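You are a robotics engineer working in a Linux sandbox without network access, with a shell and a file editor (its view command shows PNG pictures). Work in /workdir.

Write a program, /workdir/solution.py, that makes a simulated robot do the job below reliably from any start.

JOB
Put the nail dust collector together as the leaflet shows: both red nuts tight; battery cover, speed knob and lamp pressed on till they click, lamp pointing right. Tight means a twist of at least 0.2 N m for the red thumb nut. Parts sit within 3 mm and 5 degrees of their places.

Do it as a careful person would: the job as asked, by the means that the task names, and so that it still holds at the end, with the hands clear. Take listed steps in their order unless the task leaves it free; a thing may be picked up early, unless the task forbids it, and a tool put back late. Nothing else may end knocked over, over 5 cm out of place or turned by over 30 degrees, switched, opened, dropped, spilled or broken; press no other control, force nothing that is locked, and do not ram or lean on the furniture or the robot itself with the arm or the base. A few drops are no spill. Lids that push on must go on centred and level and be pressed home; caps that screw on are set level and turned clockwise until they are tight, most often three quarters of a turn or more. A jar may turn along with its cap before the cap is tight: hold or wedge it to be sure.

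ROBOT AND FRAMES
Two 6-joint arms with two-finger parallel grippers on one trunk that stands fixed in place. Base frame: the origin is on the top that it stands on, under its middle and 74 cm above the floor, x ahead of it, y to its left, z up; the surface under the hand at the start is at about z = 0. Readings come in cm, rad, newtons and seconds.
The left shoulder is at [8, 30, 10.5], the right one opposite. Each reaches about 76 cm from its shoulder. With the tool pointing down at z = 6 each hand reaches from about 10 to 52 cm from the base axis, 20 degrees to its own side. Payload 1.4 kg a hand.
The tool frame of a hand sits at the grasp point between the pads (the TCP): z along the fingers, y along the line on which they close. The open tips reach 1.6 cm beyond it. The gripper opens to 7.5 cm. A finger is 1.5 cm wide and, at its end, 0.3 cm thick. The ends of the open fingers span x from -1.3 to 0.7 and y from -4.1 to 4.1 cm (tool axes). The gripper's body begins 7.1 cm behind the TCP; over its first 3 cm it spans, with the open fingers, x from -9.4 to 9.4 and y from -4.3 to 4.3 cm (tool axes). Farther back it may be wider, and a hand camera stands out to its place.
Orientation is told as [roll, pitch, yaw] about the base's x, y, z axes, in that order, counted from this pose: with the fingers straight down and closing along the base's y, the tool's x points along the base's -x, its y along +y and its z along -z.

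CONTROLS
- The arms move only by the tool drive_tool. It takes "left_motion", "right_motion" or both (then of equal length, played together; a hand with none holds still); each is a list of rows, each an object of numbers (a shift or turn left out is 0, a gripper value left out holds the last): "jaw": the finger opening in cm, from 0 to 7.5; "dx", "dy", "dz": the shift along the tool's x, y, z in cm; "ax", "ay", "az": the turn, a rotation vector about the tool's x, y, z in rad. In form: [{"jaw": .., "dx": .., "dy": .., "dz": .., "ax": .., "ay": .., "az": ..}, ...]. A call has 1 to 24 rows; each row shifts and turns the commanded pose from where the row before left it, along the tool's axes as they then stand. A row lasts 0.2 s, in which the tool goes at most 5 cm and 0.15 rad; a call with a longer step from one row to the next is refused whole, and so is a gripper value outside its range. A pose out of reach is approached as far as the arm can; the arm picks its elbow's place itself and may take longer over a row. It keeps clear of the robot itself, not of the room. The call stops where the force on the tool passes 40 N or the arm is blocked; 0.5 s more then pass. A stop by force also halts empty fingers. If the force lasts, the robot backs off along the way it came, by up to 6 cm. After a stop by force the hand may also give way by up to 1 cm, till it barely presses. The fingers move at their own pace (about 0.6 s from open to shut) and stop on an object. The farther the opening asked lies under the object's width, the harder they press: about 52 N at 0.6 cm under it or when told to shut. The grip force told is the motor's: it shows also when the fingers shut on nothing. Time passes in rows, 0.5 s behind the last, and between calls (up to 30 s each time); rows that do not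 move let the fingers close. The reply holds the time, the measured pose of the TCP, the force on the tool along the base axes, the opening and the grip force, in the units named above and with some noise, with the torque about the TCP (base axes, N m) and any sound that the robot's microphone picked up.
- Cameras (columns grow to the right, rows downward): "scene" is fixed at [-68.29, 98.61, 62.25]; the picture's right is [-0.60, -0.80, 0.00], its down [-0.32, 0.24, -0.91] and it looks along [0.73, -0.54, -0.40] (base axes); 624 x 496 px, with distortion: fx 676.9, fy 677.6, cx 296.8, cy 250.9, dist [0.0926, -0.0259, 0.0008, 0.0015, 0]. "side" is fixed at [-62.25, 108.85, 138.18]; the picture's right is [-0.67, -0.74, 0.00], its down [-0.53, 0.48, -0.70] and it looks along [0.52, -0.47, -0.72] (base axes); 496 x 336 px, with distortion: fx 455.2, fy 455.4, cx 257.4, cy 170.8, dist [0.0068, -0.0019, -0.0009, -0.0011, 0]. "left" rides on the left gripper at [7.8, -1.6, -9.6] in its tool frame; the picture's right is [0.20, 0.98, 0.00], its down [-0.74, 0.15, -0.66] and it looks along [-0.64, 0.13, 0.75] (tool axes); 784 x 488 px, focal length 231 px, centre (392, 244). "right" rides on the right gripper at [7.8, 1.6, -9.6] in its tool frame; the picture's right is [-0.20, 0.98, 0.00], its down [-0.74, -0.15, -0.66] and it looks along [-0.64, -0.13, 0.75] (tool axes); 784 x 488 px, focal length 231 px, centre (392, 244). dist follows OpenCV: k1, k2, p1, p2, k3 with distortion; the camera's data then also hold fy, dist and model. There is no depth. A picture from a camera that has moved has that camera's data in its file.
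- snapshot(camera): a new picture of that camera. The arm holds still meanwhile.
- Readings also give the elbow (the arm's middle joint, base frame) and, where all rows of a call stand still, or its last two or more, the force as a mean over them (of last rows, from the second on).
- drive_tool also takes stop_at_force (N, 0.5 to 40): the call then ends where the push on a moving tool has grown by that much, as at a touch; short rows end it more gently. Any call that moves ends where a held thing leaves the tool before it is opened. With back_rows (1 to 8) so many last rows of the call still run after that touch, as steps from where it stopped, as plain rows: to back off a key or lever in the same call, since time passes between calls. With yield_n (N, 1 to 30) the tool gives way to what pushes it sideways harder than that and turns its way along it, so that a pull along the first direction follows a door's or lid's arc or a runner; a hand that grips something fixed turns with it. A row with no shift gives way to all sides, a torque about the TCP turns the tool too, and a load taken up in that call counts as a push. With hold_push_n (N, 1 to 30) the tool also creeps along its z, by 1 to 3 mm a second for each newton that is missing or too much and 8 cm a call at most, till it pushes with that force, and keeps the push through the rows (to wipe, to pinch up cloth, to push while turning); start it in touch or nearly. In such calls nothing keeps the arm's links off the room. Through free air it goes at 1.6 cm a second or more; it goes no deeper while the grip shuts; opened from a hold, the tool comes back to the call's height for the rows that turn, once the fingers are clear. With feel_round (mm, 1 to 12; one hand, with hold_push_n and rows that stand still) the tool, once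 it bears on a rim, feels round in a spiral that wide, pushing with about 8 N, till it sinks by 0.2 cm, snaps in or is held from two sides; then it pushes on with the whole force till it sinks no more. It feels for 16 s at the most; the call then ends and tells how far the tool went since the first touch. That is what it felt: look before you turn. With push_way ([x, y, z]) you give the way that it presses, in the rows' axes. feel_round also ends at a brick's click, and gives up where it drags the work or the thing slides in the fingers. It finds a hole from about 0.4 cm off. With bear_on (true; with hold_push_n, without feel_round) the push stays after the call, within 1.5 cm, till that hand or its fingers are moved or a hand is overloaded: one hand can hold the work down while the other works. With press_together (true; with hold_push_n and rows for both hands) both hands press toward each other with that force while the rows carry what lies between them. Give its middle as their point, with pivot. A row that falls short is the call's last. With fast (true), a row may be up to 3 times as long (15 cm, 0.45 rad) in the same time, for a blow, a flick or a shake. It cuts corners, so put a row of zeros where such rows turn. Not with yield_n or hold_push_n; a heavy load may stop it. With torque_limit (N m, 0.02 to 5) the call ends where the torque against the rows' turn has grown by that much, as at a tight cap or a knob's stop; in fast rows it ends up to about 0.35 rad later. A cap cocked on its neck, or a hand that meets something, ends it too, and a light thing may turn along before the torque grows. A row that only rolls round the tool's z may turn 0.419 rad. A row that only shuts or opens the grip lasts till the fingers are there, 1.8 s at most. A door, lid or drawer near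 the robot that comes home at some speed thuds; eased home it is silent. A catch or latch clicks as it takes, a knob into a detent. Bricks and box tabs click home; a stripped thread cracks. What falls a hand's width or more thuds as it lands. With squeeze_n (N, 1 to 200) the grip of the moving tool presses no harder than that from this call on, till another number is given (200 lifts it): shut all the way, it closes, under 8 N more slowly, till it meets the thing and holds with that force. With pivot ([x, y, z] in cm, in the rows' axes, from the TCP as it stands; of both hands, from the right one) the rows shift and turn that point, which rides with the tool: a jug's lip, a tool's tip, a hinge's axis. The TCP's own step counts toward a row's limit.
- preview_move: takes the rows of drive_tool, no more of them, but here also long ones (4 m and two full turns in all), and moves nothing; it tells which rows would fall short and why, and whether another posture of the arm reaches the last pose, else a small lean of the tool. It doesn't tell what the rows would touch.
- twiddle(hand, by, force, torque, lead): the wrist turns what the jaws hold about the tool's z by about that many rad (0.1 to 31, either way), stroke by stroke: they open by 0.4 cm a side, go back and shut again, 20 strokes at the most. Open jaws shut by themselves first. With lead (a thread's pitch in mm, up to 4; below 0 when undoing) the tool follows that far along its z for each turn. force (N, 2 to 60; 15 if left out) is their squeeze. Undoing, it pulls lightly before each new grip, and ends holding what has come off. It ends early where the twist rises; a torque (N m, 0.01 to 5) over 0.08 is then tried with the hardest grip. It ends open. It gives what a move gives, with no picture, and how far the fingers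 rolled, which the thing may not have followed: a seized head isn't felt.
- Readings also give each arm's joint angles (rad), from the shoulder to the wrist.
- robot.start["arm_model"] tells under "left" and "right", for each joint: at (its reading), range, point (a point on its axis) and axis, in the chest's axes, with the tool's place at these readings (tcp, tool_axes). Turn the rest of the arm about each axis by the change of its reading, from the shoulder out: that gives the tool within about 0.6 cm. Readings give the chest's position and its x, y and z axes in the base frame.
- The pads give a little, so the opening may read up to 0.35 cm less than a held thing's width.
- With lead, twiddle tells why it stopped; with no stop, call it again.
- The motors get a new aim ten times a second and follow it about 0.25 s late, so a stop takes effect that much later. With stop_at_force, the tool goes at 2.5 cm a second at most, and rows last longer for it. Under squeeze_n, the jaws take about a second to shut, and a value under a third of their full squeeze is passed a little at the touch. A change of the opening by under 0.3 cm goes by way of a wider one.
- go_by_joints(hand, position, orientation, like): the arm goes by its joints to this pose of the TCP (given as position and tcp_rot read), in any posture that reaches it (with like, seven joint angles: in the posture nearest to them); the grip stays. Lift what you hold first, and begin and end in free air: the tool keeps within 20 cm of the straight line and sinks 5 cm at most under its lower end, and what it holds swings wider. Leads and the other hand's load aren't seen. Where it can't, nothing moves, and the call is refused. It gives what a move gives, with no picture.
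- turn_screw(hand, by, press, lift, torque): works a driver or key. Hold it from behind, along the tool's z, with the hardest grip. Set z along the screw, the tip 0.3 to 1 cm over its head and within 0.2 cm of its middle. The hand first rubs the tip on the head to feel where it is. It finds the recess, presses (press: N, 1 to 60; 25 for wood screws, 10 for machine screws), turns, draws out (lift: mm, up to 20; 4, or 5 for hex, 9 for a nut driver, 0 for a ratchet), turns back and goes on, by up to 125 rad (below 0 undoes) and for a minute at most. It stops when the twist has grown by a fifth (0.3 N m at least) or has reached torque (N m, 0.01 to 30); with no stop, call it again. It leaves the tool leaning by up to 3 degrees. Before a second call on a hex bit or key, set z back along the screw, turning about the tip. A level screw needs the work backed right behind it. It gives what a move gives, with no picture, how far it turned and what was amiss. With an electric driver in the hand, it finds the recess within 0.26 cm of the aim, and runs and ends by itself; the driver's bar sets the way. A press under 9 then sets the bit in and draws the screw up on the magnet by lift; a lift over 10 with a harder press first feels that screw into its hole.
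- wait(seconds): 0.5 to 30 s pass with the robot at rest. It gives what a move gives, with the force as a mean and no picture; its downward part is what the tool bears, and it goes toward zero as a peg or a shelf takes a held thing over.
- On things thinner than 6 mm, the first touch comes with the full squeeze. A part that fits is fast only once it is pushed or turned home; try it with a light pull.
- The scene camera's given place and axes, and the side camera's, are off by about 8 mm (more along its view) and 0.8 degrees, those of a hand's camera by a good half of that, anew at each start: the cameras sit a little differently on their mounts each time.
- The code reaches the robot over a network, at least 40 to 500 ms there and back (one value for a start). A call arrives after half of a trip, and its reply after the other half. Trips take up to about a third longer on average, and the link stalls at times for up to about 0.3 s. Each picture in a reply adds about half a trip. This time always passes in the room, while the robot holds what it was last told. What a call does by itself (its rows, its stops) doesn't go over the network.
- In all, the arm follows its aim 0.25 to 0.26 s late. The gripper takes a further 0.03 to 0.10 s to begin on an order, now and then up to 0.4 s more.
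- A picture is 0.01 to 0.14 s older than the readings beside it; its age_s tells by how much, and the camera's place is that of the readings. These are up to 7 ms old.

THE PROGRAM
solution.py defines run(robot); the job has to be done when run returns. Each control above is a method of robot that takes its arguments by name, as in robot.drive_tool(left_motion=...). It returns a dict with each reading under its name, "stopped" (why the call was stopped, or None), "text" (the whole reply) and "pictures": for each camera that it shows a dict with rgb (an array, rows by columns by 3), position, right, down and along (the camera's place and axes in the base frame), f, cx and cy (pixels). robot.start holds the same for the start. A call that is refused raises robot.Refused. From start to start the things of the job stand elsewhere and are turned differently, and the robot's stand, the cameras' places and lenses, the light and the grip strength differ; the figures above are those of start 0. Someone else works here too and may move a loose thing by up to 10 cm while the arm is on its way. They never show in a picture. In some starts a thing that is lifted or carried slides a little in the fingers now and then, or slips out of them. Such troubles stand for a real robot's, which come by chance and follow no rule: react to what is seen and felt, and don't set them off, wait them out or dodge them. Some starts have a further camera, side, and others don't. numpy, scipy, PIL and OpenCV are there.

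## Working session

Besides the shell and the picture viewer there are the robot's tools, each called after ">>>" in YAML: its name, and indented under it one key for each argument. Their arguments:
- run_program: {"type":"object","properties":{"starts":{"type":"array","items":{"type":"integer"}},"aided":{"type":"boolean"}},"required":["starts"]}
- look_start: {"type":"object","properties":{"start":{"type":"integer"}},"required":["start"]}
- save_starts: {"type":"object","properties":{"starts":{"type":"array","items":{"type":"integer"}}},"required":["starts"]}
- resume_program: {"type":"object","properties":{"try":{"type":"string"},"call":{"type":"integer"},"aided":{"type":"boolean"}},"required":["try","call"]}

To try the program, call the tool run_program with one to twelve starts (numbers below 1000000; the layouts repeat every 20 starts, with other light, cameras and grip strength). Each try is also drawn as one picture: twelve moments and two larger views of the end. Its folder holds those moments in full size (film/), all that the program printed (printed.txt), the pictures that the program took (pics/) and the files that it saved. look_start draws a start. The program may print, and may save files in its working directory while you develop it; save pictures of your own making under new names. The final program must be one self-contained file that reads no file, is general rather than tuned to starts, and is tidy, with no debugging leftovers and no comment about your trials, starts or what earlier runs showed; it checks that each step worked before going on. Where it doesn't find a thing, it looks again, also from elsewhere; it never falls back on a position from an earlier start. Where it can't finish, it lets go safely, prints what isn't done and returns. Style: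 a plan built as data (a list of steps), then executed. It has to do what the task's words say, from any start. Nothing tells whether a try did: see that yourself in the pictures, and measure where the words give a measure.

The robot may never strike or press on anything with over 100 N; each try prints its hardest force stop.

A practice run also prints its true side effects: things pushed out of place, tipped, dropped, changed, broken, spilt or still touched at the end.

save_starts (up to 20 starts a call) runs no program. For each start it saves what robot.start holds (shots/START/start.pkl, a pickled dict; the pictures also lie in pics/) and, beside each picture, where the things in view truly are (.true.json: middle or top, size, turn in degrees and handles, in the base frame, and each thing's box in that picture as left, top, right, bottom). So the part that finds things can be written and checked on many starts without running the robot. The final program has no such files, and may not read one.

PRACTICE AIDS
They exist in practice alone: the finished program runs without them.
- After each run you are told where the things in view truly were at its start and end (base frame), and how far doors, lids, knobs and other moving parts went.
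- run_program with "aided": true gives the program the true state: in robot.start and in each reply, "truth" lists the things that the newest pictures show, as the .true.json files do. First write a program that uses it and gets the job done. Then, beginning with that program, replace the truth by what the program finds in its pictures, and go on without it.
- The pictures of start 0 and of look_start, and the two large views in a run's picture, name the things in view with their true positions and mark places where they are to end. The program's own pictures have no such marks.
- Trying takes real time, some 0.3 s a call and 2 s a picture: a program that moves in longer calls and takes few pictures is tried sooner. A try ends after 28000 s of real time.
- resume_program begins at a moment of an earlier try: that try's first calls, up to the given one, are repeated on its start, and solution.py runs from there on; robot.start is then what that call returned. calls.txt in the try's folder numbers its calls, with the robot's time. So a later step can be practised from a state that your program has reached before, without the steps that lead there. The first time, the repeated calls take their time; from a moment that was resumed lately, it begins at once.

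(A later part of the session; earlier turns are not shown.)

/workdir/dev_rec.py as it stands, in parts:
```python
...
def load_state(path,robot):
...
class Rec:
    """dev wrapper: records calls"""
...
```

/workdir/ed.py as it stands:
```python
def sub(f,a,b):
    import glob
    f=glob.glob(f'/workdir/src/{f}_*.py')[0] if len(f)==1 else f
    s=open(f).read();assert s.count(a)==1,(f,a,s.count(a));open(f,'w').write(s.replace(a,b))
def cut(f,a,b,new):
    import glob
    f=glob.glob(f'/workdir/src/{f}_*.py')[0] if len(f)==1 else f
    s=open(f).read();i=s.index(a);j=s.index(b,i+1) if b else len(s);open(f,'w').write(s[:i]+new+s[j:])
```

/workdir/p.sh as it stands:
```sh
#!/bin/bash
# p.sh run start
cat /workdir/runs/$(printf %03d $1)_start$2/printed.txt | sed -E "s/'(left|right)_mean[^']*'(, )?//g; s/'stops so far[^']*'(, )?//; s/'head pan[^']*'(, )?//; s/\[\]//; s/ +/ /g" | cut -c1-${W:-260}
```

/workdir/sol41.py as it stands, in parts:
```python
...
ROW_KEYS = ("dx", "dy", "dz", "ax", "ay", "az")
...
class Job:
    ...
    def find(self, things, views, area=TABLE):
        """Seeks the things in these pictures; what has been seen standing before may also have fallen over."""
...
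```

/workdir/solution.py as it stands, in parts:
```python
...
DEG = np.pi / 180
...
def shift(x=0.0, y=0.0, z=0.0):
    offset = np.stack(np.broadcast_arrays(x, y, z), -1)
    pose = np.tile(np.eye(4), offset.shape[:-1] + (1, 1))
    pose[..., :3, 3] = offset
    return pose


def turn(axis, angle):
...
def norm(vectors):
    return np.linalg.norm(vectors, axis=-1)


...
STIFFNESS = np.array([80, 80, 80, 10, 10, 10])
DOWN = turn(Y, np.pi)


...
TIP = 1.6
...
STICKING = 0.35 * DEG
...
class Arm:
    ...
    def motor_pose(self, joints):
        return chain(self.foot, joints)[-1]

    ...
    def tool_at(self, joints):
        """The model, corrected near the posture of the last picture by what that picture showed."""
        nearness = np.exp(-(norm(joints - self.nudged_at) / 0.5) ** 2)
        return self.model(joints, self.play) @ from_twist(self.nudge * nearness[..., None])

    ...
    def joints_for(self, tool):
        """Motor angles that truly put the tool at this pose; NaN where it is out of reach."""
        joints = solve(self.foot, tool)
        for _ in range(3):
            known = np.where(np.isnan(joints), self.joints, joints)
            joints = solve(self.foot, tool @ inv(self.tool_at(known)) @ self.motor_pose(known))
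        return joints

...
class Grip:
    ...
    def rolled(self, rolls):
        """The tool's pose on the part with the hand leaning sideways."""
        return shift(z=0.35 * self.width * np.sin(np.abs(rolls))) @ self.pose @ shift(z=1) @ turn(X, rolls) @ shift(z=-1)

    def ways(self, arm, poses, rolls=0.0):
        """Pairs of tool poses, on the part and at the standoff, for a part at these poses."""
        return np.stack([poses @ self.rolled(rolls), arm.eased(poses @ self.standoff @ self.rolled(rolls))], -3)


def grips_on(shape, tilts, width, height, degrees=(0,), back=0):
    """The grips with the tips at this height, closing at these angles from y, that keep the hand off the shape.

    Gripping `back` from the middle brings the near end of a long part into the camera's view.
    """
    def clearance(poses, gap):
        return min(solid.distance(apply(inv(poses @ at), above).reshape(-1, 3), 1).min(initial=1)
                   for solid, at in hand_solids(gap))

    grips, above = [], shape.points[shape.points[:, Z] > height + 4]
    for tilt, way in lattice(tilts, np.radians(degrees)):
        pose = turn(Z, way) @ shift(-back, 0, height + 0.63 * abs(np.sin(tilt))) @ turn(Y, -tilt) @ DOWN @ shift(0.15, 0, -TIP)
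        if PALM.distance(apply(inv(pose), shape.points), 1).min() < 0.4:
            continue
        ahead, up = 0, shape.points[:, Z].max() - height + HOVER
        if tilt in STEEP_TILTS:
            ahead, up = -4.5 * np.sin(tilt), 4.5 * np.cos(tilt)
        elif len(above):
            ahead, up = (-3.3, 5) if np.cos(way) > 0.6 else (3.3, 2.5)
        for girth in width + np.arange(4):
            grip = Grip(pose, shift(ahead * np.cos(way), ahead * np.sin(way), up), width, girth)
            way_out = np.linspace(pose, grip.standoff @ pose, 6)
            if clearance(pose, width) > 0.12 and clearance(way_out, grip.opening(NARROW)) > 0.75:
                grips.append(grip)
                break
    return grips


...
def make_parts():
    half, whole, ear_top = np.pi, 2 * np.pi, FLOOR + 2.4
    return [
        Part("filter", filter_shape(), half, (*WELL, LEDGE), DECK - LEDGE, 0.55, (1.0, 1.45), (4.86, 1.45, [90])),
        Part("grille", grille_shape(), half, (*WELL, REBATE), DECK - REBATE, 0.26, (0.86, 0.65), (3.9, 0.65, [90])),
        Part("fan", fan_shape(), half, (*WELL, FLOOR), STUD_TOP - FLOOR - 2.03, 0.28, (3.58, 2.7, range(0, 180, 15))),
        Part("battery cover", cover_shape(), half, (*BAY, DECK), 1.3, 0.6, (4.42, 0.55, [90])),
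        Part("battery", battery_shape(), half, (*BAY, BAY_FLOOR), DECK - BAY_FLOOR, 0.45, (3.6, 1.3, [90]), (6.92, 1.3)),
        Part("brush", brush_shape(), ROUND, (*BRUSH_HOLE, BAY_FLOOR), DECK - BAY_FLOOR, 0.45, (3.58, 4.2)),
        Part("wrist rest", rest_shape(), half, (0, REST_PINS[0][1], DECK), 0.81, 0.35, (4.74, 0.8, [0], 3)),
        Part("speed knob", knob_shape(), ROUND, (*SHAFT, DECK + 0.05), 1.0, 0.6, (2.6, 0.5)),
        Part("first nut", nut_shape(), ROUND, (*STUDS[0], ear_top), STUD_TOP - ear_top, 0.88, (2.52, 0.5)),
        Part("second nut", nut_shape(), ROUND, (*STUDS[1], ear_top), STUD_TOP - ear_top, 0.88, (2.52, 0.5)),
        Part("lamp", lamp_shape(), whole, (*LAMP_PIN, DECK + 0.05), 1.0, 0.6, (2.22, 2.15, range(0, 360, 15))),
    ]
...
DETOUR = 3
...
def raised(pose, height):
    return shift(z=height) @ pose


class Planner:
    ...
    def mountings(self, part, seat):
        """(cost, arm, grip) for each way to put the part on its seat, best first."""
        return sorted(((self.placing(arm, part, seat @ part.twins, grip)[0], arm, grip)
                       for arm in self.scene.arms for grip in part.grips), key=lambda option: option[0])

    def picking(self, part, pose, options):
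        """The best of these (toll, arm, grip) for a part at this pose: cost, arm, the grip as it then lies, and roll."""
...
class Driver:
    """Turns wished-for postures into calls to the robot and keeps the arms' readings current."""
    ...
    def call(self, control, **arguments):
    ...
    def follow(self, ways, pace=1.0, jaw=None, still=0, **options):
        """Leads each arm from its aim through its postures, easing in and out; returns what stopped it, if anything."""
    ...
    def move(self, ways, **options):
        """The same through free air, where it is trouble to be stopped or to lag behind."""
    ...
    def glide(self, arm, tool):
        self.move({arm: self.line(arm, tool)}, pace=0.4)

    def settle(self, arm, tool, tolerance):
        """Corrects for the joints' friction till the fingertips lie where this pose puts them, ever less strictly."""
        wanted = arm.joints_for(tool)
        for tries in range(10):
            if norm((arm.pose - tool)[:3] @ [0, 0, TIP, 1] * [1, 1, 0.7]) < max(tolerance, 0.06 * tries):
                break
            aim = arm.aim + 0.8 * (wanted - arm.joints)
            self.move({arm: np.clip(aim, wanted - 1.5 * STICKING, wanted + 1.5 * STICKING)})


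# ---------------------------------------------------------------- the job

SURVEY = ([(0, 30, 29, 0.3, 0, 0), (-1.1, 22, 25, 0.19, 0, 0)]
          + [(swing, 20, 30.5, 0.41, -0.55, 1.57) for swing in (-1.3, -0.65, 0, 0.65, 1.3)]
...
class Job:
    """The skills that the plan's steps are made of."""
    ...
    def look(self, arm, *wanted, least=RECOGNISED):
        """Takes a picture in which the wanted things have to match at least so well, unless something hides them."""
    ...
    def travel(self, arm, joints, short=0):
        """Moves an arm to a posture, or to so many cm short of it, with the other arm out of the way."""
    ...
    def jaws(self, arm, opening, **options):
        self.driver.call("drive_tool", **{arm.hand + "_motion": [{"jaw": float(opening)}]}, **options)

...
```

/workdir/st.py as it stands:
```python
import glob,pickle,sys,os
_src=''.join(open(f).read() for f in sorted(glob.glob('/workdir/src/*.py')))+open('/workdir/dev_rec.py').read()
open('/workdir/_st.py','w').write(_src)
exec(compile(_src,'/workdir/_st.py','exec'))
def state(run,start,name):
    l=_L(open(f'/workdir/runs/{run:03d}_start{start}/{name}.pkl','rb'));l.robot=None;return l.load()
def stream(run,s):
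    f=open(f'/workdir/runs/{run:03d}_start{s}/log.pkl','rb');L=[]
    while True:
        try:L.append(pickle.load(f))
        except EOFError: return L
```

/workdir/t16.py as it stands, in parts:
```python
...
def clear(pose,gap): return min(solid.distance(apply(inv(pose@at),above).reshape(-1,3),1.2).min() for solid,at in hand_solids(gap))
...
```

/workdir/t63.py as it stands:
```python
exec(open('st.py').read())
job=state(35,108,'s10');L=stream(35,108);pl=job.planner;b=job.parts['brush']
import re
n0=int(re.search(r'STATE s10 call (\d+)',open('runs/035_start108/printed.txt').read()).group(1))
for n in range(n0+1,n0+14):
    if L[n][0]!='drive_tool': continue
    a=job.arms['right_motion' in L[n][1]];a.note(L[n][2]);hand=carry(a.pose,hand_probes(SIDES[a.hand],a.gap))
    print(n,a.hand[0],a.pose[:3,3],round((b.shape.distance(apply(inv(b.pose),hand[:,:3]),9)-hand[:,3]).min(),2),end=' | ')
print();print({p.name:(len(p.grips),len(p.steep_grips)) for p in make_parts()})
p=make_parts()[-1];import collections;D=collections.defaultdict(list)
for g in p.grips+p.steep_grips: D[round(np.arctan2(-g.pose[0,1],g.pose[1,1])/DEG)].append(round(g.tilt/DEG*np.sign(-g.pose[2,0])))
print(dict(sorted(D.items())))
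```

```bash
cd /workdir && W=230 bash p.sh 41 133 | awk '/STEP 12/{f=1} f{print} /^ #573/{exit}' | cut -c1-190;  W=200 bash p.sh 41 144 | awk '/^ #45 /{f=1} f{print} /^ #6[0-9] /{exit}' | sed -E 's/nudge \[[^]]*\]//' | cut -c1-170; ls runs/041_start133/pics | grep -E "^5[67].*png" | tr '\n' ' '
```

```text
=== STEP 12 press on lamp cpu 128
STATE s12 call 556
 > lamp PICK right 32 0 2.22 T[ 51.69 17.15] z-8.59 yaw164 tilt0
 #557 t1163.6 r [ 47.33 -44.73 14.87] F [-7.2, 5.0, -3.8] [-0.15, -0.03, 0.01] g 5.64 0.1 
 #558 t1166.6 r [ 48.78 -61.90 14.59] F [-5.2, 9.8, -3.6] [-0.06, -0.02, 0.06] g 5.64 0.2 
 #559 t1168.0 r [ 48.77 -61.91 14.07] F [2.7, -2.4, 1.5] [0.0, 0.08, 0.06] g 4.03 0.0 
 look #560 nudge [ 0.05 0.01 -0.06 0.13 0.12 0.03] housing 0.79/0.50/305| lamp 0.85/0.77/271
 #561 t1170.9 r [ 49.21 -63.91 6.81] F [-7.0, 10.3, -1.0] [-0.13, 0.03, 0.02] g 4.03 0.0 
 look #562 nudge [-0.04 -0.00 0.12 -0.08 -0.01 -0.04] housing 0.73/0.50/91| lamp 0.85/0.70/488[-0.05 -0.02 -0.00 -0.00 0.00 -0.14]
 #563 t1173.9 r [ 52.11 -62.80 4.89] F [5.9, -7.2, 0.9] [0.05, 0.11, -0.05] g 4.03 0.0 
 look #564 nudge [-0.07 0.01 0.07 -0.15 0.03 -0.01] housing 0.62/0.50/75| lamp 0.86/0.59/540
 #565 t1176.2 r [ 52.34 -62.26 4.03] F [7.4, -9.5, 0.0] [0.06, 0.04, 0.04] g 4.03 0.1 
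 #566 t1177.3 r [ 52.34 -62.24 4.22] F [0.9, -2.5, -0.5] [0.01, -0.05, -0.01] g 4.03 0.1 
 #567 t1178.6 r [ 52.50 -62.36 4.92] F [6.4, -7.4, 0.0] [0.01, 0.12, 0.03] g 4.03 0.1 
 #568 t1179.9 r [ 52.26 -62.09 3.83] F [-6.1, 8.0, -1.4] [-0.07, 0.02, 0.03] g 4.03 0.1 
 #569 t1181.0 r [ 52.44 -62.29 4.84] F [-0.2, 1.2, -0.3] [0.03, 0.05, -0.02] g 4.03 0.0 
 #570 t1182.4 r [ 52.52 -62.37 5.04] F [0.3, -0.2, 0.7] [-0.03, 0.0, 0.01] g 0.0 37.9 {'squeeze_n': 200} 
 #571 t1183.6 r [ 52.72 -62.68 5.91] F [4.6, -7.0, 0.7] [0.03, 0.05, 0.05] g 0.0 38.3 
 #572 t1184.9 r [ 52.56 -62.64 5.37] F [-0.8, 2.0, 0.1] [0.02, 0.0, -0.02] g 3.1 0.1 
 #573 t1187.1 r [ 49.76 -64.47 8.07] F [1.4, -1.8, -0.7] [0.01, -0.02, -0.01] g 3.1 0.1 
 #45 t109.1 l [ 12.49 -11.41 7.21] F [2.4, -5.5, 1.6] [0.03, -0.02, -0.02] g 5.39 0.0 
 look #46  housing 0.93/0.68/1238| fan 0.09/0.34/1237| brush 0.89/0.73/286| rest 0.89/0.50/91| nut 0.78/0.65/94| nut 0.72/0.66/158| lamp 0.74/0.89/296
place fan: the fan is not where it should be
 #47 t121.0 l [ 16.26 -13.80 15.50] F [0.9, -8.1, 4.6] [0.05, 0.05, -0.01] g 5.39 0.0 
 #48 t126.7 l [ 18.42 0.29 48.00] F [0.8, -1.7, 6.5] [0.08, 0.06, -0.02] g 5.39 0.0 
 #49 t130.5 l [ 18.87 17.90 58.17] F [1.3, -0.3, 0.1] [-0.09, -0.31, -1.02] g 5.39 0.1 ['left hand out of reach, approached as far as the arm can: row 14 (row 14: joint 5
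 #50 t136.2 l [ 12.82 4.07 43.74] F [-1.8, -1.0, 4.5] [-0.03, -0.03, 0.06] g 5.39 0.2 
 #51 t142.1 l [ 2.09 -1.04 28.29] F [-0.6, -2.5, 4.6] [0.07, -0.05, 0.02] g 5.39 0.0 
 #52 t144.4 l [ 0.71 -0.38 26.86] F [2.5, 0.4, 0.5] [-0.05, 0.07, 0.03] g 5.39 0.0 ["left hand out of reach, approached as far as the arm can: row 7 (row 7: the arm would
place fan: the left arm was held up (the robot goes no farther)
 #53 t150.3 l [25.19 -1.50 38.01] F [1.6, -4.7, 7.9] [0.04, 0.04, 0.06] g 5.39 0.2 
 #54 t153.9 l [ 36.20 42.30 37.55] F [1.7, 0.1, 4.7] [0.04, -0.01, 0.01] g 5.39 0.1 ['left hand out of reach, approached as far as the arm can: row 13 (row 13: joint 4 at
place fan: the left arm was held up (the robot goes no farther)
 #55 t156.7 l [ 18.76 49.84 24.01] F [1.6, 0.2, 1.7] [-0.03, 0.03, 0.02] g 5.39 0.0 
 > fan PICK left 0 0 3.58 T[-19.18 -35.28] z-0.90 yaw164 tilt0
 #56 t165.1 l [ 16.29 -14.86 14.60] F [-0.4, -0.7, 0.7] [-0.01, 0.02, -0.01] g 5.39 0.1 
 #57 t166.2 l [ 16.25 -14.86 14.60] F [-0.3, 2.8, -2.4] [-0.04, -0.02, -0.04] g 5.39 0.1 
 look #58  housing 0.93/0.75/1148| fan 0.12/0.41/1124| battery 0.86/0.97/29| brush 0.90/0.69/295| rest 0.94/0.92/361| knob 0.69/0.88/57| nut 0.87/0.95/86| nut
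place fan: the fan is not where it should be
 #59 t175.8 l [ 3.18 11.77 29.20] F [0.2, -1.8, 4.2] [0.07, 0.05, 0.05] g 5.39 0.1 
 #60 t178.0 l [ 2.80 13.39 20.54] F [0.4, 1.0, -0.2] [0.04, -0.01, 0.07] g 5.39 0.1 
560_right.png 562_right.png 564_right.png 568_right.png 571_right.png 573_right.png 
```

```bash
cd /workdir && cat > t65.py <<'E'
exec(open('st.py').read())
np.set_printoptions(precision=3)
for run,s,a,b in ((41,133,558,574),(35,115,671,682)):
    L=stream(run,s)
    for n in range(a,b):
        name,k,o=L[n];j=np.array(o['right_joint angles'])
        rows=k.get('right_motion',[]);tot=np.array([sum(r.get(x,0) for r in rows) for x in ROW_KEYS])
        print(n,name[:4],o['t'],j[[0,1,3,4,5,6]],np.array(o['right_position']).round(2).tolist(),o['right_force'],tot.round(3).tolist() if rows else '')
print(L[n-1][2]['text'][-900:])
E
python t65.py | cut -c1-200; grep -n "def note" -A22 src/d_arm.py;  grep -n "def leeway" -A8 src/d_arm.py
```

```text
558 driv 1166.6 [-0.873  0.920  0.614  1.388  1.031  1.670] [48.78, -61.9, 14.59] [-5.2, 9.8, -3.6] [-15.091, 7.118, -3.682, -0.237, -0.035, 1.072]
559 driv 1168.0 [-0.874  0.913  0.648  1.367  1.028  1.674] [48.77, -61.91, 14.07] [2.7, -2.4, 1.5] [0, 0, 0, 0, 0, 0]
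96:    def note(self, reply):
97-        self.joints = solve(self.foot, self.read_pose(reply))
98-        self.gap = reply[self.hand + "_finger_gap"]
99-        self.squeeze = reply[self.hand + "_gripper_force"]
100-        self.torque = np.array(reply[self.hand + "_ft_torque"])
101-        self.pass_through(self.joints)
102-
103-    def pass_through(self, joints):
104-        """Keeps track of the side of its play on which each joint lies."""
105-        self.play = np.clip(self.play + (joints - self.passed) / (0.13 * DEG), -1, 1)
106-        self.passed = joints
107-
108-    @property
109-    def limits(self):
110-        """The range of the readings within which the joints truly stay off their stops."""
111-        return LOWEST - np.minimum(self.errors[:6], 0), HIGHEST - np.maximum(self.errors[:6], 0)
112-
113-    def leeway(self, joints):
114-        """Angle left to the nearest joint limit; negative if the posture is impossible."""
115-        lowest, highest = self.limits
116-        return np.nan_to_num(np.minimum(joints - lowest, highest - joints), nan=-9).min(-1)
117-
118-    def top_pitch(self, joints):
113:    def leeway(self, joints):
114-        """Angle left to the nearest joint limit; negative if the posture is impossible."""
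115-        lowest, highest = self.limits
116-        return np.nan_to_num(np.minimum(joints - lowest, highest - joints), nan=-9).min(-1)
117-
118-    def top_pitch(self, joints):
119-        """The greatest pitch of the wrist at which the arm is sure to follow in such a posture."""
120-        return self.limits[1][3] - 0.04 - 0.6 * stretch(joints)
121-Traceback (most recent call last):
  File "/workdir/t65.py", line 6, in <module>
    name,k,o=L[n];j=np.array(o['right_joint angles'])
                             ~^^^^^^^^^^^^^^^^^^^^^^
KeyError: 'right_joint angles'
```

```bash
cd /workdir && sed -i "s/name,k,o=L\[n\];j=/name,k,o=L[n]\n        if name=='snapshot':continue\n        j=/; s/^print(L\[n-1.*//" t65.py; python t65.py | cut -c1-170; python lk.py 41 133 562,564 1
```

```text
558 driv 1166.6 [-0.873  0.920  0.614  1.388  1.031  1.670] [48.78, -61.9, 14.59] [-5.2, 9.8, -3.6] [-15.091, 7.118, -3.682, -0.237, -0.035, 1.072]
559 driv 1168.0 [-0.874  0.913  0.648  1.367  1.028  1.674] [48.77, -61.91, 14.07] [2.7, -2.4, 1.5] [0, 0, 0, 0, 0, 0]
561 driv 1170.9 [-0.892  1.070  0.634  1.304  1.025  1.731] [49.21, -63.91, 6.81] [-7.0, 10.3, -1.0] [-5.022, 1.057, 6.475, 0.067, -0.009, 0.122]
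563 driv 1173.9 [-0.838  1.126  0.606  1.243  1.026  1.803] [52.11, -62.8, 4.89] [5.9, -7.2, 0.9] [1.782, 0.321, 3.376, -0.0, 0.005, 0.002]
565 driv 1176.2 [-0.827  1.124  0.644  1.215  1.028  1.812] [52.34, -62.26, 4.03] [7.4, -9.5, 0.0] [0.173, -0.278, 0.509, 0.01, -0.003, -0.001]
566 driv 1177.3 [-0.827  1.122  0.637  1.222  1.028  1.812] [52.34, -62.24, 4.22] [0.9, -2.5, -0.5] [0.214, 0.023, -0.265, -0.001, -0.0, -0.004]
567 driv 1178.6 [-0.826  1.133  0.588  1.251  1.031  1.808] [52.5, -62.36, 4.92] [6.4, -7.4, 0.0] [0.128, 0.04, -0.141, -0.001, -0.001, -0.004]
568 driv 1179.9 [-0.826  1.126  0.644  1.223  1.030  1.808] [52.26, -62.09, 3.83] [-6.1, 8.0, -1.4] [-0.219, -0.138, 0.296, 0.005, 0.001, 0.003]
569 driv 1181.0 [-0.826  1.131  0.595  1.250  1.028  1.803] [52.44, -62.29, 4.84] [-0.2, 1.2, -0.3] [0.283, 0.174, -0.406, -0.006, 0.003, -0.005]
570 driv 1182.4 [-0.826  1.133  0.586  1.251  1.028  1.805] [52.52, -62.37, 5.04] [0.3, -0.2, 0.7] [0, 0, 0, 0, 0, 0]
571 driv 1183.6 [-0.827  1.152  0.515  1.288  1.028  1.801] [52.72, -62.68, 5.91] [4.6, -7.0, 0.7] [0.221, 0.466, -0.833, -0.02, 0.002, -0.005]
572 driv 1184.9 [-0.829  1.152  0.538  1.278  1.028  1.801] [52.56, -62.64, 5.37] [-0.8, 2.0, 0.1] [0, 0, 0, 0, 0, 0]
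573 driv 1187.1 [-0.892  0.974  0.785  1.143  1.023  1.733] [49.76, -64.47, 8.07] [1.4, -1.8, -0.7] [-1.402, 0.25, -4.198, -0.089, 0.011, -0.057]
672 driv 1023.0 [-0.141  0.974  0.681  1.253  1.735 -1.475] [58.14, -44.56, 6.74] [-9.0, 2.4, -2.0] [6.605, -3.062, 4.779, -0.01, 0.042, -0.196]
674 driv 1025.0 [-0.206  0.988  0.724  1.197  1.724 -1.536] [57.75, -47.88, 5.0] [-2.7, 1.8, 0.7] [2.965, 0.187, 2.48, -0.009, 0.006, -0.002]
676 driv 1026.2 [-0.208  0.986  0.761  1.169  1.728 -1.546] [57.63, -47.99, 4.12] [12.4, -1.8, 0.9] [0.037, 0.297, 0.471, -0.009, 0.004, -0.006]
677 driv 1026.9 [-0.208  0.984  0.770  1.168  1.728 -1.546] [57.54, -47.93, 3.97] [2.8, 0.5, 1.3] [0.032, 0.058, -0.204, -0.003, 0.002, 0.002]
678 driv 1027.7 [-0.206  0.981  0.770  1.171  1.728 -1.546] [57.48, -47.88, 4.11] [-9.9, 2.0, -1.6] [0.077, -0.061, -0.297, 0.002, 0.001, 0.002]
679 driv 1028.4 [-0.208  0.979  0.740  1.187  1.728 -1.543] [57.72, -48.02, 4.97] [-5.9, 1.7, -0.9] [0.085, -0.095, -0.171, 0.002, 0.0, 0.003]
680 driv 1029.4 [-0.209  0.972  0.737  1.194  1.733 -1.546] [57.65, -48.16, 5.55] [-2.5, 0.3, -0.5] [0, 0, 0, 0, 0, 0]
681 driv 1031.2 [-0.206  1.004  0.586  1.306  1.730 -1.541] [57.78, -47.99, 7.77] [-13.0, 3.0, -3.3] [0.391, -0.874, -2.781, 0.019, -0.002, 0.0]
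```

View /workdir/v/a.png

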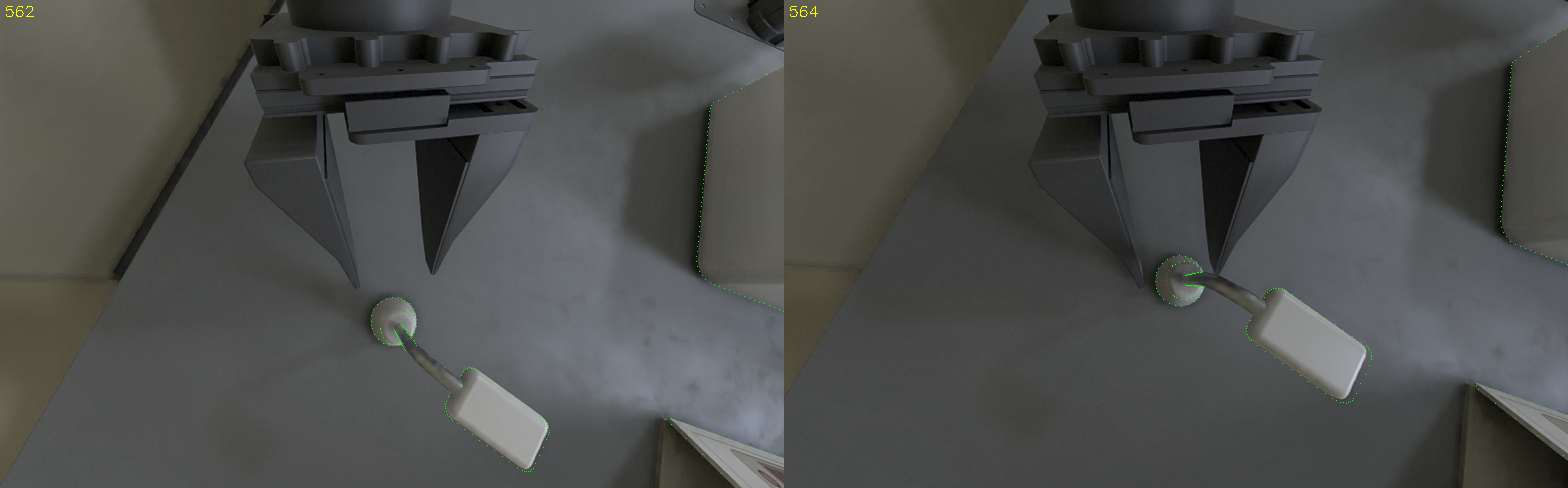

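```bash
cd /workdir && cat > x17.py <<'E'

def run(robot):
    job=Job(robot);a=job.arms[1];D=job.driver;np.set_printoptions(precision=0,floatmode='fixed')
    def watch(tag,n=5):
        out=[]
        for k in range(n):
            out.append(' '.join('%d'%x for x in (1000*(a.joints-a.aim)[1:4]))+' z%.2f'%(a.motor_pose(a.joints)-a.motor_pose(a.aim))[2,3]);D.call('drive_tool',right_motion=[{}])
        print(tag,' | '.join(out))
    for e in (1.2,.9,.75,.62):
        j=np.array([-.83,1.15-e/2,e,1.2,1.0,1.5]);D.follow({a:j});watch('%.2f arrive'%e)
        j=j+[0,.06,0,-.05,0,0];D.follow({a:j},pace=.4);watch('   down')
        j=j+[0,-.008,0,0,0,0];D.follow({a:j});watch('   sh-8')
        j=j+[0,0,.01,0,0,0];D.follow({a:j});watch('   el+10')
E
cat src/*.py dev_rec.py x17.py > solution.py
```

```text
(no output)
```

>>> run_program:
  starts: [41]
  aided: true

```text
start 41: the program ran to its end; ended at 120 s after 96 calls; force stops 0; side effects: none; picture: runs/042_start41/film.png
truly, at the start (base frame, cm): dust collector housing middle [37.7, 23.0, 4.8], turned -86.0 degrees; fan unit middle [21.2, -11.6, 2.0], turned -168.0 degrees; pleated filter middle [20.7, 50.1, 1.3], turned -177.0 degrees; metal grille middle [51.4, 56.1, 0.9], turned -38.0 degrees; battery pack middle [22.2, -25.7, 1.2], turned -78.0 degrees; dust brush middle [51.5, -33.1, 3.4], turned -72.0 degrees; wrist rest middle [49.3, -11.5, 1.7], turned -90.0 degrees; red thumb nut middle [14.1, 14.0, 0.8], turned -74.0 degrees; red thumb nut middle [65.1, -7.3, 0.8], turned -32.0 degrees; battery cover middle [37.4, -12.3, 0.9], turned 75.0 degrees; speed knob middle [36.6, -1.4, 0.9], turned -129.0 degrees; clip-on lamp middle [43.7, -26.9, 4.9], turned -12.0 degrees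; dust collector leaflet middle [63.1, 18.8, 13.3], turned -90.0 degrees
truly, at the end (base frame, cm): dust collector housing middle [37.7, 23.0, 4.8], turned -86.0 degrees; fan unit middle [21.2, -11.6, 2.0], turned -168.0 degrees; pleated filter middle [20.7, 50.1, 1.3], turned -177.0 degrees; metal grille middle [51.4, 56.1, 0.9], turned -38.0 degrees; battery pack middle [22.2, -25.7, 1.2], turned -78.0 degrees; dust brush middle [51.5, -33.1, 3.4], turned -72.0 degrees; wrist rest middle [49.3, -11.5, 1.7], turned -90.0 degrees; red thumb nut middle [14.1, 14.0, 0.8], turned -74.0 degrees; red thumb nut middle [65.1, -7.3, 0.8], turned -32.0 degrees; battery cover middle [37.4, -12.3, 0.9], turned 75.0 degrees; speed knob middle [36.6, -1.4, 0.9], turned -129.0 degrees; clip-on lamp middle [43.7, -26.9, 4.9], turned -12.0 degrees; dust collector leaflet middle [63.1, 18.8, 13.3], turned -90.0 degrees
1.20 arrive -2 0 4 z0.07 | 1 -7 11 z0.08 | 1 -7 11 z0.08 | -1 -3 5 z0.08 | 0 -3 5 z0.08
   down -14 16 -10 z0.15 | -9 9 -5 z0.13 | -9 9 -4 z0.14 | -9 8 -4 z0.14 | -9 8 -4 z0.14
   sh-8 -3 6 -3 z-0.06 | -2 5 -1 z-0.07 | -2 5 -1 z-0.07 | -2 5 -1 z-0.07 | -2 5 -1 z-0.07
   el+10 -3 7 -4 z-0.06 | -5 9 -7 z-0.05 | -5 9 -7 z-0.05 | -5 10 -7 z-0.06 | -5 10 -7 z-0.06
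0.90 arrive -1 0 5 z-0.00 | -1 10 -5 z-0.23 | -1 10 -5 z-0.23 | -2 12 -6 z-0.24 | -2 12 -6 z-0.24
   down -14 8 -1 z0.42 | -17 14 -7 z0.43 | -17 14 -7 z0.43 | -17 14 -7 z0.43 | -17 15 -8 z0.42
   sh-8 -1 -9 11 z0.27 | -3 -5 7 z0.23 | -3 -5 7 z0.23 | -3 -5 7 z0.23 | -3 -5 7 z0.23
   el+10 -1 -4 0 z0.19 | -2 -4 0 z0.20 | -2 -4 0 z0.20 | -2 -4 0 z0.20 | -2 -4 0 z0.20
0.75 arrive -2 5 -1 z-0.06 | -3 6 -2 z-0.06 | -2 5 -1 z-0.05 | -2 5 -1 z-0.05 | -2 5 -1 z-0.05
   down -16 20 -13 z0.28 | -17 21 -14 z0.28 | -17 22 -14 z0.27 | -19 25 -17 z0.27 | -16 21 -13 z0.26
   sh-8 -7 10 -2 z0.05 | -7 9 -2 z0.06 | -7 9 -2 z0.06 | -6 8 -1 z0.07 | -6 8 -1 z0.07
   el+10 -8 14 -9 z0.01 | -3 5 -1 z0.00 | -3 5 -1 z0.00 | -3 6 -2 z0.00 | -3 7 -3 z-0.01
0.62 arrive -7 11 -13 z0.11 | -5 15 -12 z-0.13 | 0 3 -2 z-0.13 | -4 12 -9 z-0.13 | -5 14 -11 z-0.14
   down -28 43 -27 z0.30 | -28 43 -27 z0.28 | -28 43 -27 z0.28 | -28 44 -27 z0.27 | -28 44 -27 z0.27
   sh-8 -12 21 -8 z0.02 | -12 20 -8 z0.02 | -17 32 -18 z0.02 | -17 31 -17 z0.02 | -17 31 -17 z0.02
   el+10 -10 21 -6 z-0.06 | -16 32 -15 z-0.04 | -16 31 -14 z-0.03 | -15 29 -13 z-0.03 | -15 29 -13 z-0.03
```

```bash
cd /workdir && grep -n "def lamp_shape" -A14 src/c_shapes.py; cat > t66.py <<'E'
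exec(open('st.py').read())
import re
rows=[]
for d in sorted(glob.glob('runs/03[0135]_*')+glob.glob('runs/041_*')):
    t=open(d+'/printed.txt').read()
    if 'STEP 12' not in t: continue
    t=t[t.index('=== STEP 12'):];t=t[:t.find('=== STEP 13')]
    for m in re.finditer(r"lamp PICK (\w+) (\d+) (-?\d+)(?:(?!PICK).)*?g ([\d.]+) ([\d.]+) \{'squeeze_n'(?:(?!PICK).)*?look #\d+[^\n]*?lamp [\d./]+(\[[^\]]*\])?",t,re.S):
        rows.append((int(m.group(2)),float(m.group(4)),d[5:],m.group(6)))
for r in sorted(rows):
    if r[1]<1.98 or r[1]>2.15: print(r)
print(len(rows),sorted(r[0] for r in rows))
E
python t66.py
```

```text
217:def lamp_shape():
218-    shape = Shape().body(lathe((1.71, 0), (1.71, 0.42), (1.11, 2.05)), foot=0.8, head=0)
219-    shape.body(lathe((1.11, 2.0), (1.11, 2.72), (1.06, 2.84), (0.93, 2.92)), foot=0)
220-    shape.body(lathe((0.27, 2.9), (0.27, 8)), 0.4, foot=0, head=0)
221-    shape.body(cushion(1.72, 0.91, 8.96, 9.8, 0.34, 0.32, (3.32, 0)), foot=1)
222-    shape.solid([[x, y, z] for x, z in ((-0.28, 8), (0.28, 8), (0.3, 9.3), (1.6, 9.7), (1.6, 9.1)) for y in (-0.28, 0.28)])
223-    return shape.paint("white", (-0.7, 0.7), (-0.7, 0.7), 1.2).paint("white", (2.4, 3.3, 4.2), (0,), 9.5)
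224-
225-
(8, 0.41, '035_start115', None)
(32, 0.0, '041_start133', None)
91 [0, 0, 0, 0, 0, 0, 0, 0, 0, 0, 0, 0, 0, 0, 0, 0, 0, 0, 0, 0, 8, 8, 8, 8, 8, 8, 8, 8, 8, 8, 8, 8, 8, 8, 8, 8, 8, 8, 8, 8, 8, 8, 8, 8, 8, 8, 8, 14, 14, 14, 14, 14, 16, 16, 16, 16, 16, 16, 21, 21, 21, 21, 21, 21, 21, 21, 21, 21, 21, 21, 21, 21, 24, 24, 24, 24, 28, 28, 28, 28, 28, 28, 32, 32, 32, 32, 32, 32, 32, 39, 45]
```

```bash
cd /workdir && cat > e16.py <<'E'
from ed import *
sub('b','DOWN = turn(Y, np.pi)\n','FOLDING = np.array([0, -0.49, 1, -0.51, 0, 0])\nDOWN = turn(Y, np.pi)\n')
cut('j','    def settle(',None,'''    def settle(self, arm, tool, tolerance):
        """Corrects for the joints' friction till the fingertips lie where this pose puts them, ever less strictly.

        The fold of a nearly straight arm is left alone, since it hardly moves the tool and upsets the height.
        """
        for tries in range(10):
            if norm((arm.pose - tool)[:3] @ [0, 0, TIP, 1] * [1, 1, 0.7]) < max(tolerance, 0.05 * tries):
                break
            wanted = arm.joints_for(tool)
            wanted -= FOLDING * (wanted - arm.joints)[2] * np.clip((1.1 - wanted[2]) / 0.3, 0, 1)
            aim = arm.aim + 0.8 * (wanted - arm.joints)
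            self.move({arm: np.clip(aim, wanted - 1.5 * STICKING, wanted + 1.5 * STICKING)})
''')
sub('h','degrees=(0,), back=0):','degrees=(0,), back=0, corner=0.63):')
sub('h','''into the camera's view.
''','''into the camera's view.
    Leaning tips keep that height as far as `corner` from their middle.
''')
sub('h','''        pose = turn(Z, way) @ shift(-back, 0, height + 0.63 * abs(np.sin(tilt))) @ turn(Y, -tilt) @ DOWN @ shift(0.15, 0, -TIP)
''','''        tips = turn(Z, way) @ shift(-back, 0, height + corner * abs(np.sin(tilt)))
        pose = tips @ turn(Y, -tilt) @ DOWN @ shift(0.15, 0, -TIP)
''')
sub('h','(2.22, 2.15, range(0, 360, 15))','(2.22, 2.1, range(0, 360, 15), 0, 0.3)')
E
python e16.py; cat > x17.py <<'E'

def old_settle(self, arm, tool, tolerance):
        wanted = arm.joints_for(tool)
        for tries in range(10):
            if norm((arm.pose - tool)[:3] @ [0, 0, TIP, 1] * [1, 1, 0.7]) < max(tolerance, 0.06 * tries):
                break
            aim = arm.aim + 0.8 * (wanted - arm.joints)
            self.move({arm: np.clip(aim, wanted - 1.5 * STICKING, wanted + 1.5 * STICKING)})
def run(robot):
    job=Job(robot);a=job.arms[1];D=job.driver;mv=D.move;tr=[]
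    def err(): e=turn(Z,-a.joints[0])[:3,:3]@((a.pose-T)[:3]@[0,0,TIP,1]);return '%d,%d'%(100*e[0],100*e[2])
    D.move=lambda *x,**k:(mv(*x,**k),tr.append(err()))
    for e in (1.0,.85,.75,.68,.62):
      for f in (old_settle,Driver.settle):
        j=np.array([-.83,1.25-e/2,e,1.15,.5,1.5]);T=a.tool_at(j);D.move({a:a.joints_for(shift(-3,1,2.5)@T)});tr.clear();D.glide(a,raised(T,.1));f(D,a,T,.12);job.jaws(a,7)
        print(e,f.__name__[:3],*tr,'->',err())
E
cat src/*.py dev_rec.py x17.py > solution.py; python t63.py | tail -1 | cut -c1-1200
```

```text
{-165: [-8, -16, -24, -32, -39, -45, -52], -150: [-8, -16, -24, -32, -39, -45, -52], -135: [-8, -16, -24, -32, -39, -45, -52], -120: [-16, -24, -32, -39, -45, -52], -105: [-16, -24, -32, -39, -45, -52], -90: [-24, -32, -39, 59, -45, -52], -75: [-32, -39, 59, -45, -52], -60: [-39, 52, 59, -45, -52], -45: [45, 52, 59, -45, -52], -30: [39, 45, 52, 59, -45, -52], -15: [39, 45, 52, 59, -52], 0: [14, 21, 28, 34, 39, 45, 52, 59, -52], 15: [39, 45, 52, 59, -52], 30: [39, 45, 52, 59, -45, -52], 45: [45, 52, 59, -45, -52], 60: [-39, 52, 59, -45, -52], 75: [-32, -39, 59, -45, -52], 90: [-24, -32, -39, 59, -45, -52], 105: [-16, -24, -32, -39, -45, -52], 120: [-16, -24, -32, -39, -45, -52], 135: [-8, -16, -24, -32, -39, -45, -52], 150: [-8, -16, -24, -32, -39, -45, -52], 165: [-8, -16, -24, -32, -39, -45, -52], 180: [0, -8, -16, -24, -32, -39, -45, -52]}
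```

>>> run_program:
  starts: [133,115]
  aided: true

```text
start 133: the program ran to its end; ended at 75 s after 47 calls; force stops 0; side effects: none; picture: runs/043_start133/film.png
truly, at the start (base frame, cm): dust collector housing middle [31.0, -20.6, 4.8], turned -90.0 degrees; fan unit middle [13.0, -49.0, 2.0], turned 95.0 degrees; pleated filter middle [20.7, 11.5, 1.3], turned 4.0 degrees; metal grille middle [43.9, 13.1, 0.9], turned -86.0 degrees; battery pack middle [8.4, -63.6, 1.2], turned 29.0 degrees; dust brush middle [47.7, -15.4, 3.4], turned 55.0 degrees; wrist rest middle [55.6, -49.1, 1.7], turned 17.0 degrees; red thumb nut middle [28.8, -61.9, 0.8], turned -180.0 degrees; red thumb nut middle [16.4, -31.8, 0.8], turned -141.0 degrees; battery cover middle [36.2, -47.6, 0.9], turned -154.0 degrees; speed knob middle [21.8, -44.1, 0.9], turned -17.0 degrees; clip-on lamp middle [53.6, -60.2, 4.9], turned 74.0 degrees
truly, at the end (base frame, cm): dust collector housing middle [31.0, -20.6, 4.8], turned -90.0 degrees; fan unit middle [13.0, -49.0, 2.0], turned 95.0 degrees; pleated filter middle [20.7, 11.5, 1.3], turned 4.0 degrees; metal grille middle [43.9, 13.1, 0.9], turned -86.0 degrees; battery pack middle [8.4, -63.6, 1.2], turned 29.0 degrees; dust brush middle [47.7, -15.4, 3.4], turned 55.0 degrees; wrist rest middle [55.6, -49.1, 1.7], turned 17.0 degrees; red thumb nut middle [28.8, -61.9, 0.8], turned -180.0 degrees; red thumb nut middle [16.4, -31.8, 0.8], turned -141.0 degrees; battery cover middle [36.2, -47.6, 0.9], turned -154.0 degrees; speed knob middle [21.8, -44.1, 0.9], turned -17.0 degrees; clip-on lamp middle [53.6, -60.2, 4.9], turned 74.0 degrees
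1.0 old -4,25 -1,17 -5,0 -> 3,-4
1.0 set -15,26 -4,9 2,4 -> 2,1
0.85 old -2,58 -5,22 -3,12 -> 0,18
0.85 set -10,21 1,14 -> 0,15
0.75 old 6,45 4,10 -3,3 -> -2,4
0.75 set 6,36 6,13 -1,1 -> -1,1
0.68 old -1,46 3,23 3,-2 -> 3,-4
0.68 set 0,40 -1,10 -> -1,11
0.62 old -9,30 -1,6 -> 0,7
0.62 set -6,39 -7,22 -8,9 -> -4,1

start 115: the program ran to its end; ended at 60 s after 51 calls; force stops 0; side effects: none; picture: runs/043_start115/film.png
truly, at the start (base frame, cm): dust collector housing middle [26.1, 5.3, 4.8], turned 163.0 degrees; fan unit middle [18.7, -43.9, 2.0], turned -132.0 degrees; pleated filter middle [24.3, 37.6, 1.3], turned 174.0 degrees; metal grille middle [48.3, 30.8, 0.9], turned -174.0 degrees; battery pack middle [16.5, -23.4, 1.2], turned -142.0 degrees; dust brush middle [40.0, -16.6, 3.4], turned -159.0 degrees; wrist rest middle [56.5, -33.7, 1.7], turned -172.0 degrees; red thumb nut middle [35.2, -22.5, 0.8], turned 73.0 degrees; red thumb nut middle [46.7, -20.7, 0.8], turned 103.0 degrees; battery cover middle [38.7, -35.0, 0.9], turned -100.0 degrees; speed knob middle [32.0, -28.5, 0.9], turned -119.0 degrees; clip-on lamp middle [58.3, -49.4, 4.9], turned -61.0 degrees; dust collector leaflet middle [62.4, -2.2, 13.3], turned -87.0 degrees
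truly, at the end (base frame, cm): dust collector housing middle [26.1, 5.3, 4.8], turned 163.0 degrees; fan unit middle [18.7, -43.9, 2.0], turned -132.0 degrees; pleated filter middle [24.3, 37.6, 1.3], turned 174.0 degrees; metal grille middle [48.3, 30.8, 0.9], turned -174.0 degrees; battery pack middle [16.5, -23.4, 1.2], turned -142.0 degrees; dust brush middle [40.0, -16.6, 3.4], turned -159.0 degrees; wrist rest middle [56.5, -33.7, 1.7], turned -172.0 degrees; red thumb nut middle [35.2, -22.5, 0.8], turned 73.0 degrees; red thumb nut middle [46.7, -20.7, 0.8], turned 103.0 degrees; battery cover middle [38.7, -35.0, 0.9], turned -100.0 degrees; speed knob middle [32.0, -28.5, 0.9], turned -119.0 degrees; clip-on lamp middle [58.3, -49.4, 4.9], turned -61.0 degrees; dust collector leaflet middle [62.4, -2.2, 13.3], turned -87.0 degrees
1.0 old -2,11 0,-11 -> 0,-2
1.0 set -6,32 3,19 13,-5 11,-4 -> 11,-5
0.85 old -5,45 0,15 8,14 -4,1 -> -4,4
0.85 set 2,35 3,13 -> 2,12
0.75 old -20,-2 -1,4 -> 0,2
0.75 set 11,31 -5,-30 3,21 0,5 -> 0,7
0.68 old -5,14 -2,0 -> -2,4
0.68 set -4,42 -7,6 -> -8,7
0.62 old 1,50 5,40 -13,-70 0,-10 -> -1,-13
0.62 set -19,9 -6,15 1,-29 -2,-24 -6,-2 -> -5,-2
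```

```bash
cd /workdir && cat > x13.py <<'E'

def run(robot):
    import io,contextlib
    R=Rec(robot);s=133 if robot.start['t']>1100 else 115;job=load_state({133:'/workdir/runs/041_start133/s12.pkl',115:'/workdir/runs/035_start115/s12.pkl'}[s],R);R.n=556
    D=job.driver;p=job.parts['lamp'];mv=D.move;tr=[];out=[]
    with contextlib.redirect_stdout(io.StringIO()):
        M=job.planner.mountings(p,job.housing.pose@p.seat);_,a,g,r=job.planner.picking(p,p.pose,[(min(c,M[0][0]+DETOUR),*h) for c,*h in M])
        T=raised(p.pose@g.rolled(r),0)
        def err(): e=turn(Z,-a.joints[0])[:3,:3]@((a.pose-T)[:3]@[0,0,TIP,1]);return '%d,%d(%d)'%(100*e[0],100*e[2],1000*a.joints[2])
        job.travel(a,a.joints_for(g.ways(a,p.pose,r)[1]));job.jaws(a,5);job.look(a,p);T=p.pose@g.rolled(r);out.append(f'{g.tilt/DEG} {r} {a.joints_for(T)}')
        D.move=lambda *x,**k:(mv(*x,**k),tr.append(err()))
        for f in (old_settle,Driver.settle)*4:
            tr.clear();D.glide(a,raised(T,.1));f(D,a,T,.12);job.jaws(a,5);out.append(' '.join([f.__name__[:3],*tr,'->',err()]));D.glide(a,g.ways(a,p.pose,r)[1])
    print(*out,sep='\n')
E
sed -n '1,9p' x17.py | head -8 >> x13.py; cat src/*.py dev_rec.py x13.py > solution.py
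```

```text
(no output)
```

>>> resume_program:
  try: "041_start133"
  call: 556
  aided: true

```text
start 133: the program ran to its end; ended at 1236 s after 47 calls; force stops 0; side effects: none; picture: runs/044_start133/film.png
truly, at the start (base frame, cm): dust collector housing middle [31.0, -20.6, 4.8], turned -90.0 degrees; fan unit middle [13.0, -49.0, 2.0], turned 95.0 degrees; pleated filter middle [20.7, 11.5, 1.3], turned 4.0 degrees; metal grille middle [43.9, 13.1, 0.9], turned -86.0 degrees; battery pack middle [8.4, -63.6, 1.2], turned 29.0 degrees; dust brush middle [47.7, -15.4, 3.4], turned 55.0 degrees; wrist rest middle [55.6, -49.1, 1.7], turned 17.0 degrees; red thumb nut middle [28.8, -61.9, 0.8], turned -180.0 degrees; red thumb nut middle [16.4, -31.8, 0.8], turned -141.0 degrees; battery cover middle [36.2, -47.6, 0.9], turned -154.0 degrees; speed knob middle [21.8, -44.1, 0.9], turned -17.0 degrees; clip-on lamp middle [53.6, -60.2, 4.9], turned 74.0 degrees
truly, at the end (base frame, cm): dust collector housing middle [30.9, -20.5, 4.8], turned -90.0 degrees; fan unit middle [28.5, -20.6, 2.9], turned -90.0 degrees; pleated filter middle [28.5, -20.6, 6.5], turned 89.0 degrees; metal grille middle [28.5, -20.5, 8.8], turned -90.0 degrees; battery pack middle [28.5, -6.7, 8.7], turned 90.0 degrees; dust brush middle [47.7, -15.4, 3.4], turned 55.0 degrees; wrist rest middle [38.1, -20.5, 10.2], turned 90.0 degrees; red thumb nut middle [28.5, -14.5, 4.1], turned -134.0 degrees; red thumb nut middle [28.4, -26.5, 4.1], turned -147.0 degrees; battery cover middle [28.5, -6.7, 9.4], turned -90.0 degrees; speed knob middle [25.4, -34.3, 9.5], turned 12.0 degrees; clip-on lamp middle [53.6, -60.2, 4.9], turned 74.0 degrees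; folded purple t-shirt middle [26.6, 72.3, 0.9], turned -91.0 degrees
38.99999999999999 0.0 [-0.86  1.09  0.78  1.10 -0.67  1.79]
old -1,-2(766) -12,-46(792) 4,-7(786) -> 4,-12(783)
set 0,18(776) -8,-14(781) 10,2(771) -> 10,4(765)
old 4,36(750) 10,-23(776) -10,-36(789) -14,-37(788) 0,0(780) -> 0,0(786)
set 7,14(789) -1,-10(791) -> -6,-22(793)
old 15,11(769) -8,-26(778) -4,-33(794) -9,-32(791) 20,64(750) -7,-19(779) -> -8,-32(783)
set 14,45(766) 0,-22(791) -1,-13(785) -> -2,-15(781)
old 17,47(755) -3,-34(787) 3,-8(779) -> 3,-8(779)
set -1,40(767) 0,9(778) -> -1,7(780)
```

>>> resume_program:
  try: "035_start115"
  call: 668
  aided: true

```text
start 115: the program ran to its end; ended at 1076 s after 50 calls; force stops 0; side effects: none; picture: runs/045_start115/film.png
truly, at the start (base frame, cm): dust collector housing middle [26.1, 5.3, 4.8], turned 163.0 degrees; fan unit middle [18.7, -43.9, 2.0], turned -132.0 degrees; pleated filter middle [24.3, 37.6, 1.3], turned 174.0 degrees; metal grille middle [48.3, 30.8, 0.9], turned -174.0 degrees; battery pack middle [16.5, -23.4, 1.2], turned -142.0 degrees; dust brush middle [40.0, -16.6, 3.4], turned -159.0 degrees; wrist rest middle [56.5, -33.7, 1.7], turned -172.0 degrees; red thumb nut middle [35.2, -22.5, 0.8], turned 73.0 degrees; red thumb nut middle [46.7, -20.7, 0.8], turned 103.0 degrees; battery cover middle [38.7, -35.0, 0.9], turned -100.0 degrees; speed knob middle [32.0, -28.5, 0.9], turned -119.0 degrees; clip-on lamp middle [58.3, -49.4, 4.9], turned -61.0 degrees; dust collector leaflet middle [62.4, -2.2, 13.3], turned -87.0 degrees
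truly, at the end (base frame, cm): dust collector housing middle [26.0, 5.3, 4.8], turned 163.0 degrees; fan unit middle [26.7, 7.7, 2.9], turned 163.0 degrees; pleated filter middle [26.8, 7.7, 6.5], turned 163.0 degrees; metal grille middle [26.7, 7.7, 8.8], turned 163.0 degrees; battery pack middle [39.9, 3.7, 8.7], turned -17.0 degrees; dust brush middle [40.3, -16.6, 3.4], turned -157.0 degrees; wrist rest middle [23.9, -1.6, 10.2], turned 163.0 degrees; red thumb nut middle [32.5, 6.0, 4.1], turned 175.0 degrees; red thumb nut middle [21.0, 9.5, 4.1], turned -137.0 degrees; battery cover middle [39.9, 3.7, 9.4], turned -17.0 degrees; speed knob middle [14.4, 14.6, 9.5], turned -31.0 degrees; clip-on lamp middle [58.3, -49.4, 4.9], turned -61.0 degrees; dust collector leaflet middle [62.4, -2.2, 13.3], turned -87.0 degrees
7.999999999999981 0.19198621771937624 [-0.21  0.98  0.76  1.18  0.16 -1.54]
old -8,-23(761) -2,4(752) -> -2,4(752)
set 7,7(752) 4,26(749) 12,-2(758) 3,21(755) 1,18(754) -> 2,19(754)
old 4,30(737) 4,-7(748) -9,-28(775) 3,4(766) -> 3,7(765)
set -9,-36(767) -15,-37(773) 6,33(749) 7,29(751) -5,-26(772) -15,-18(779) -> -15,-19(776)
old 8,38(754) 7,33(758) 13,29(758) -5,-15(766) -> -5,-11(751)
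set 6,-9(753) 3,-6(749) -> 3,-4(754)
old 5,46(744) -6,-30(766) 3,-6(758) -> 2,-6(761)
set -15,1(773) -14,17(765) 0,24(763) 7,12(766) -> 7,14(765)
```

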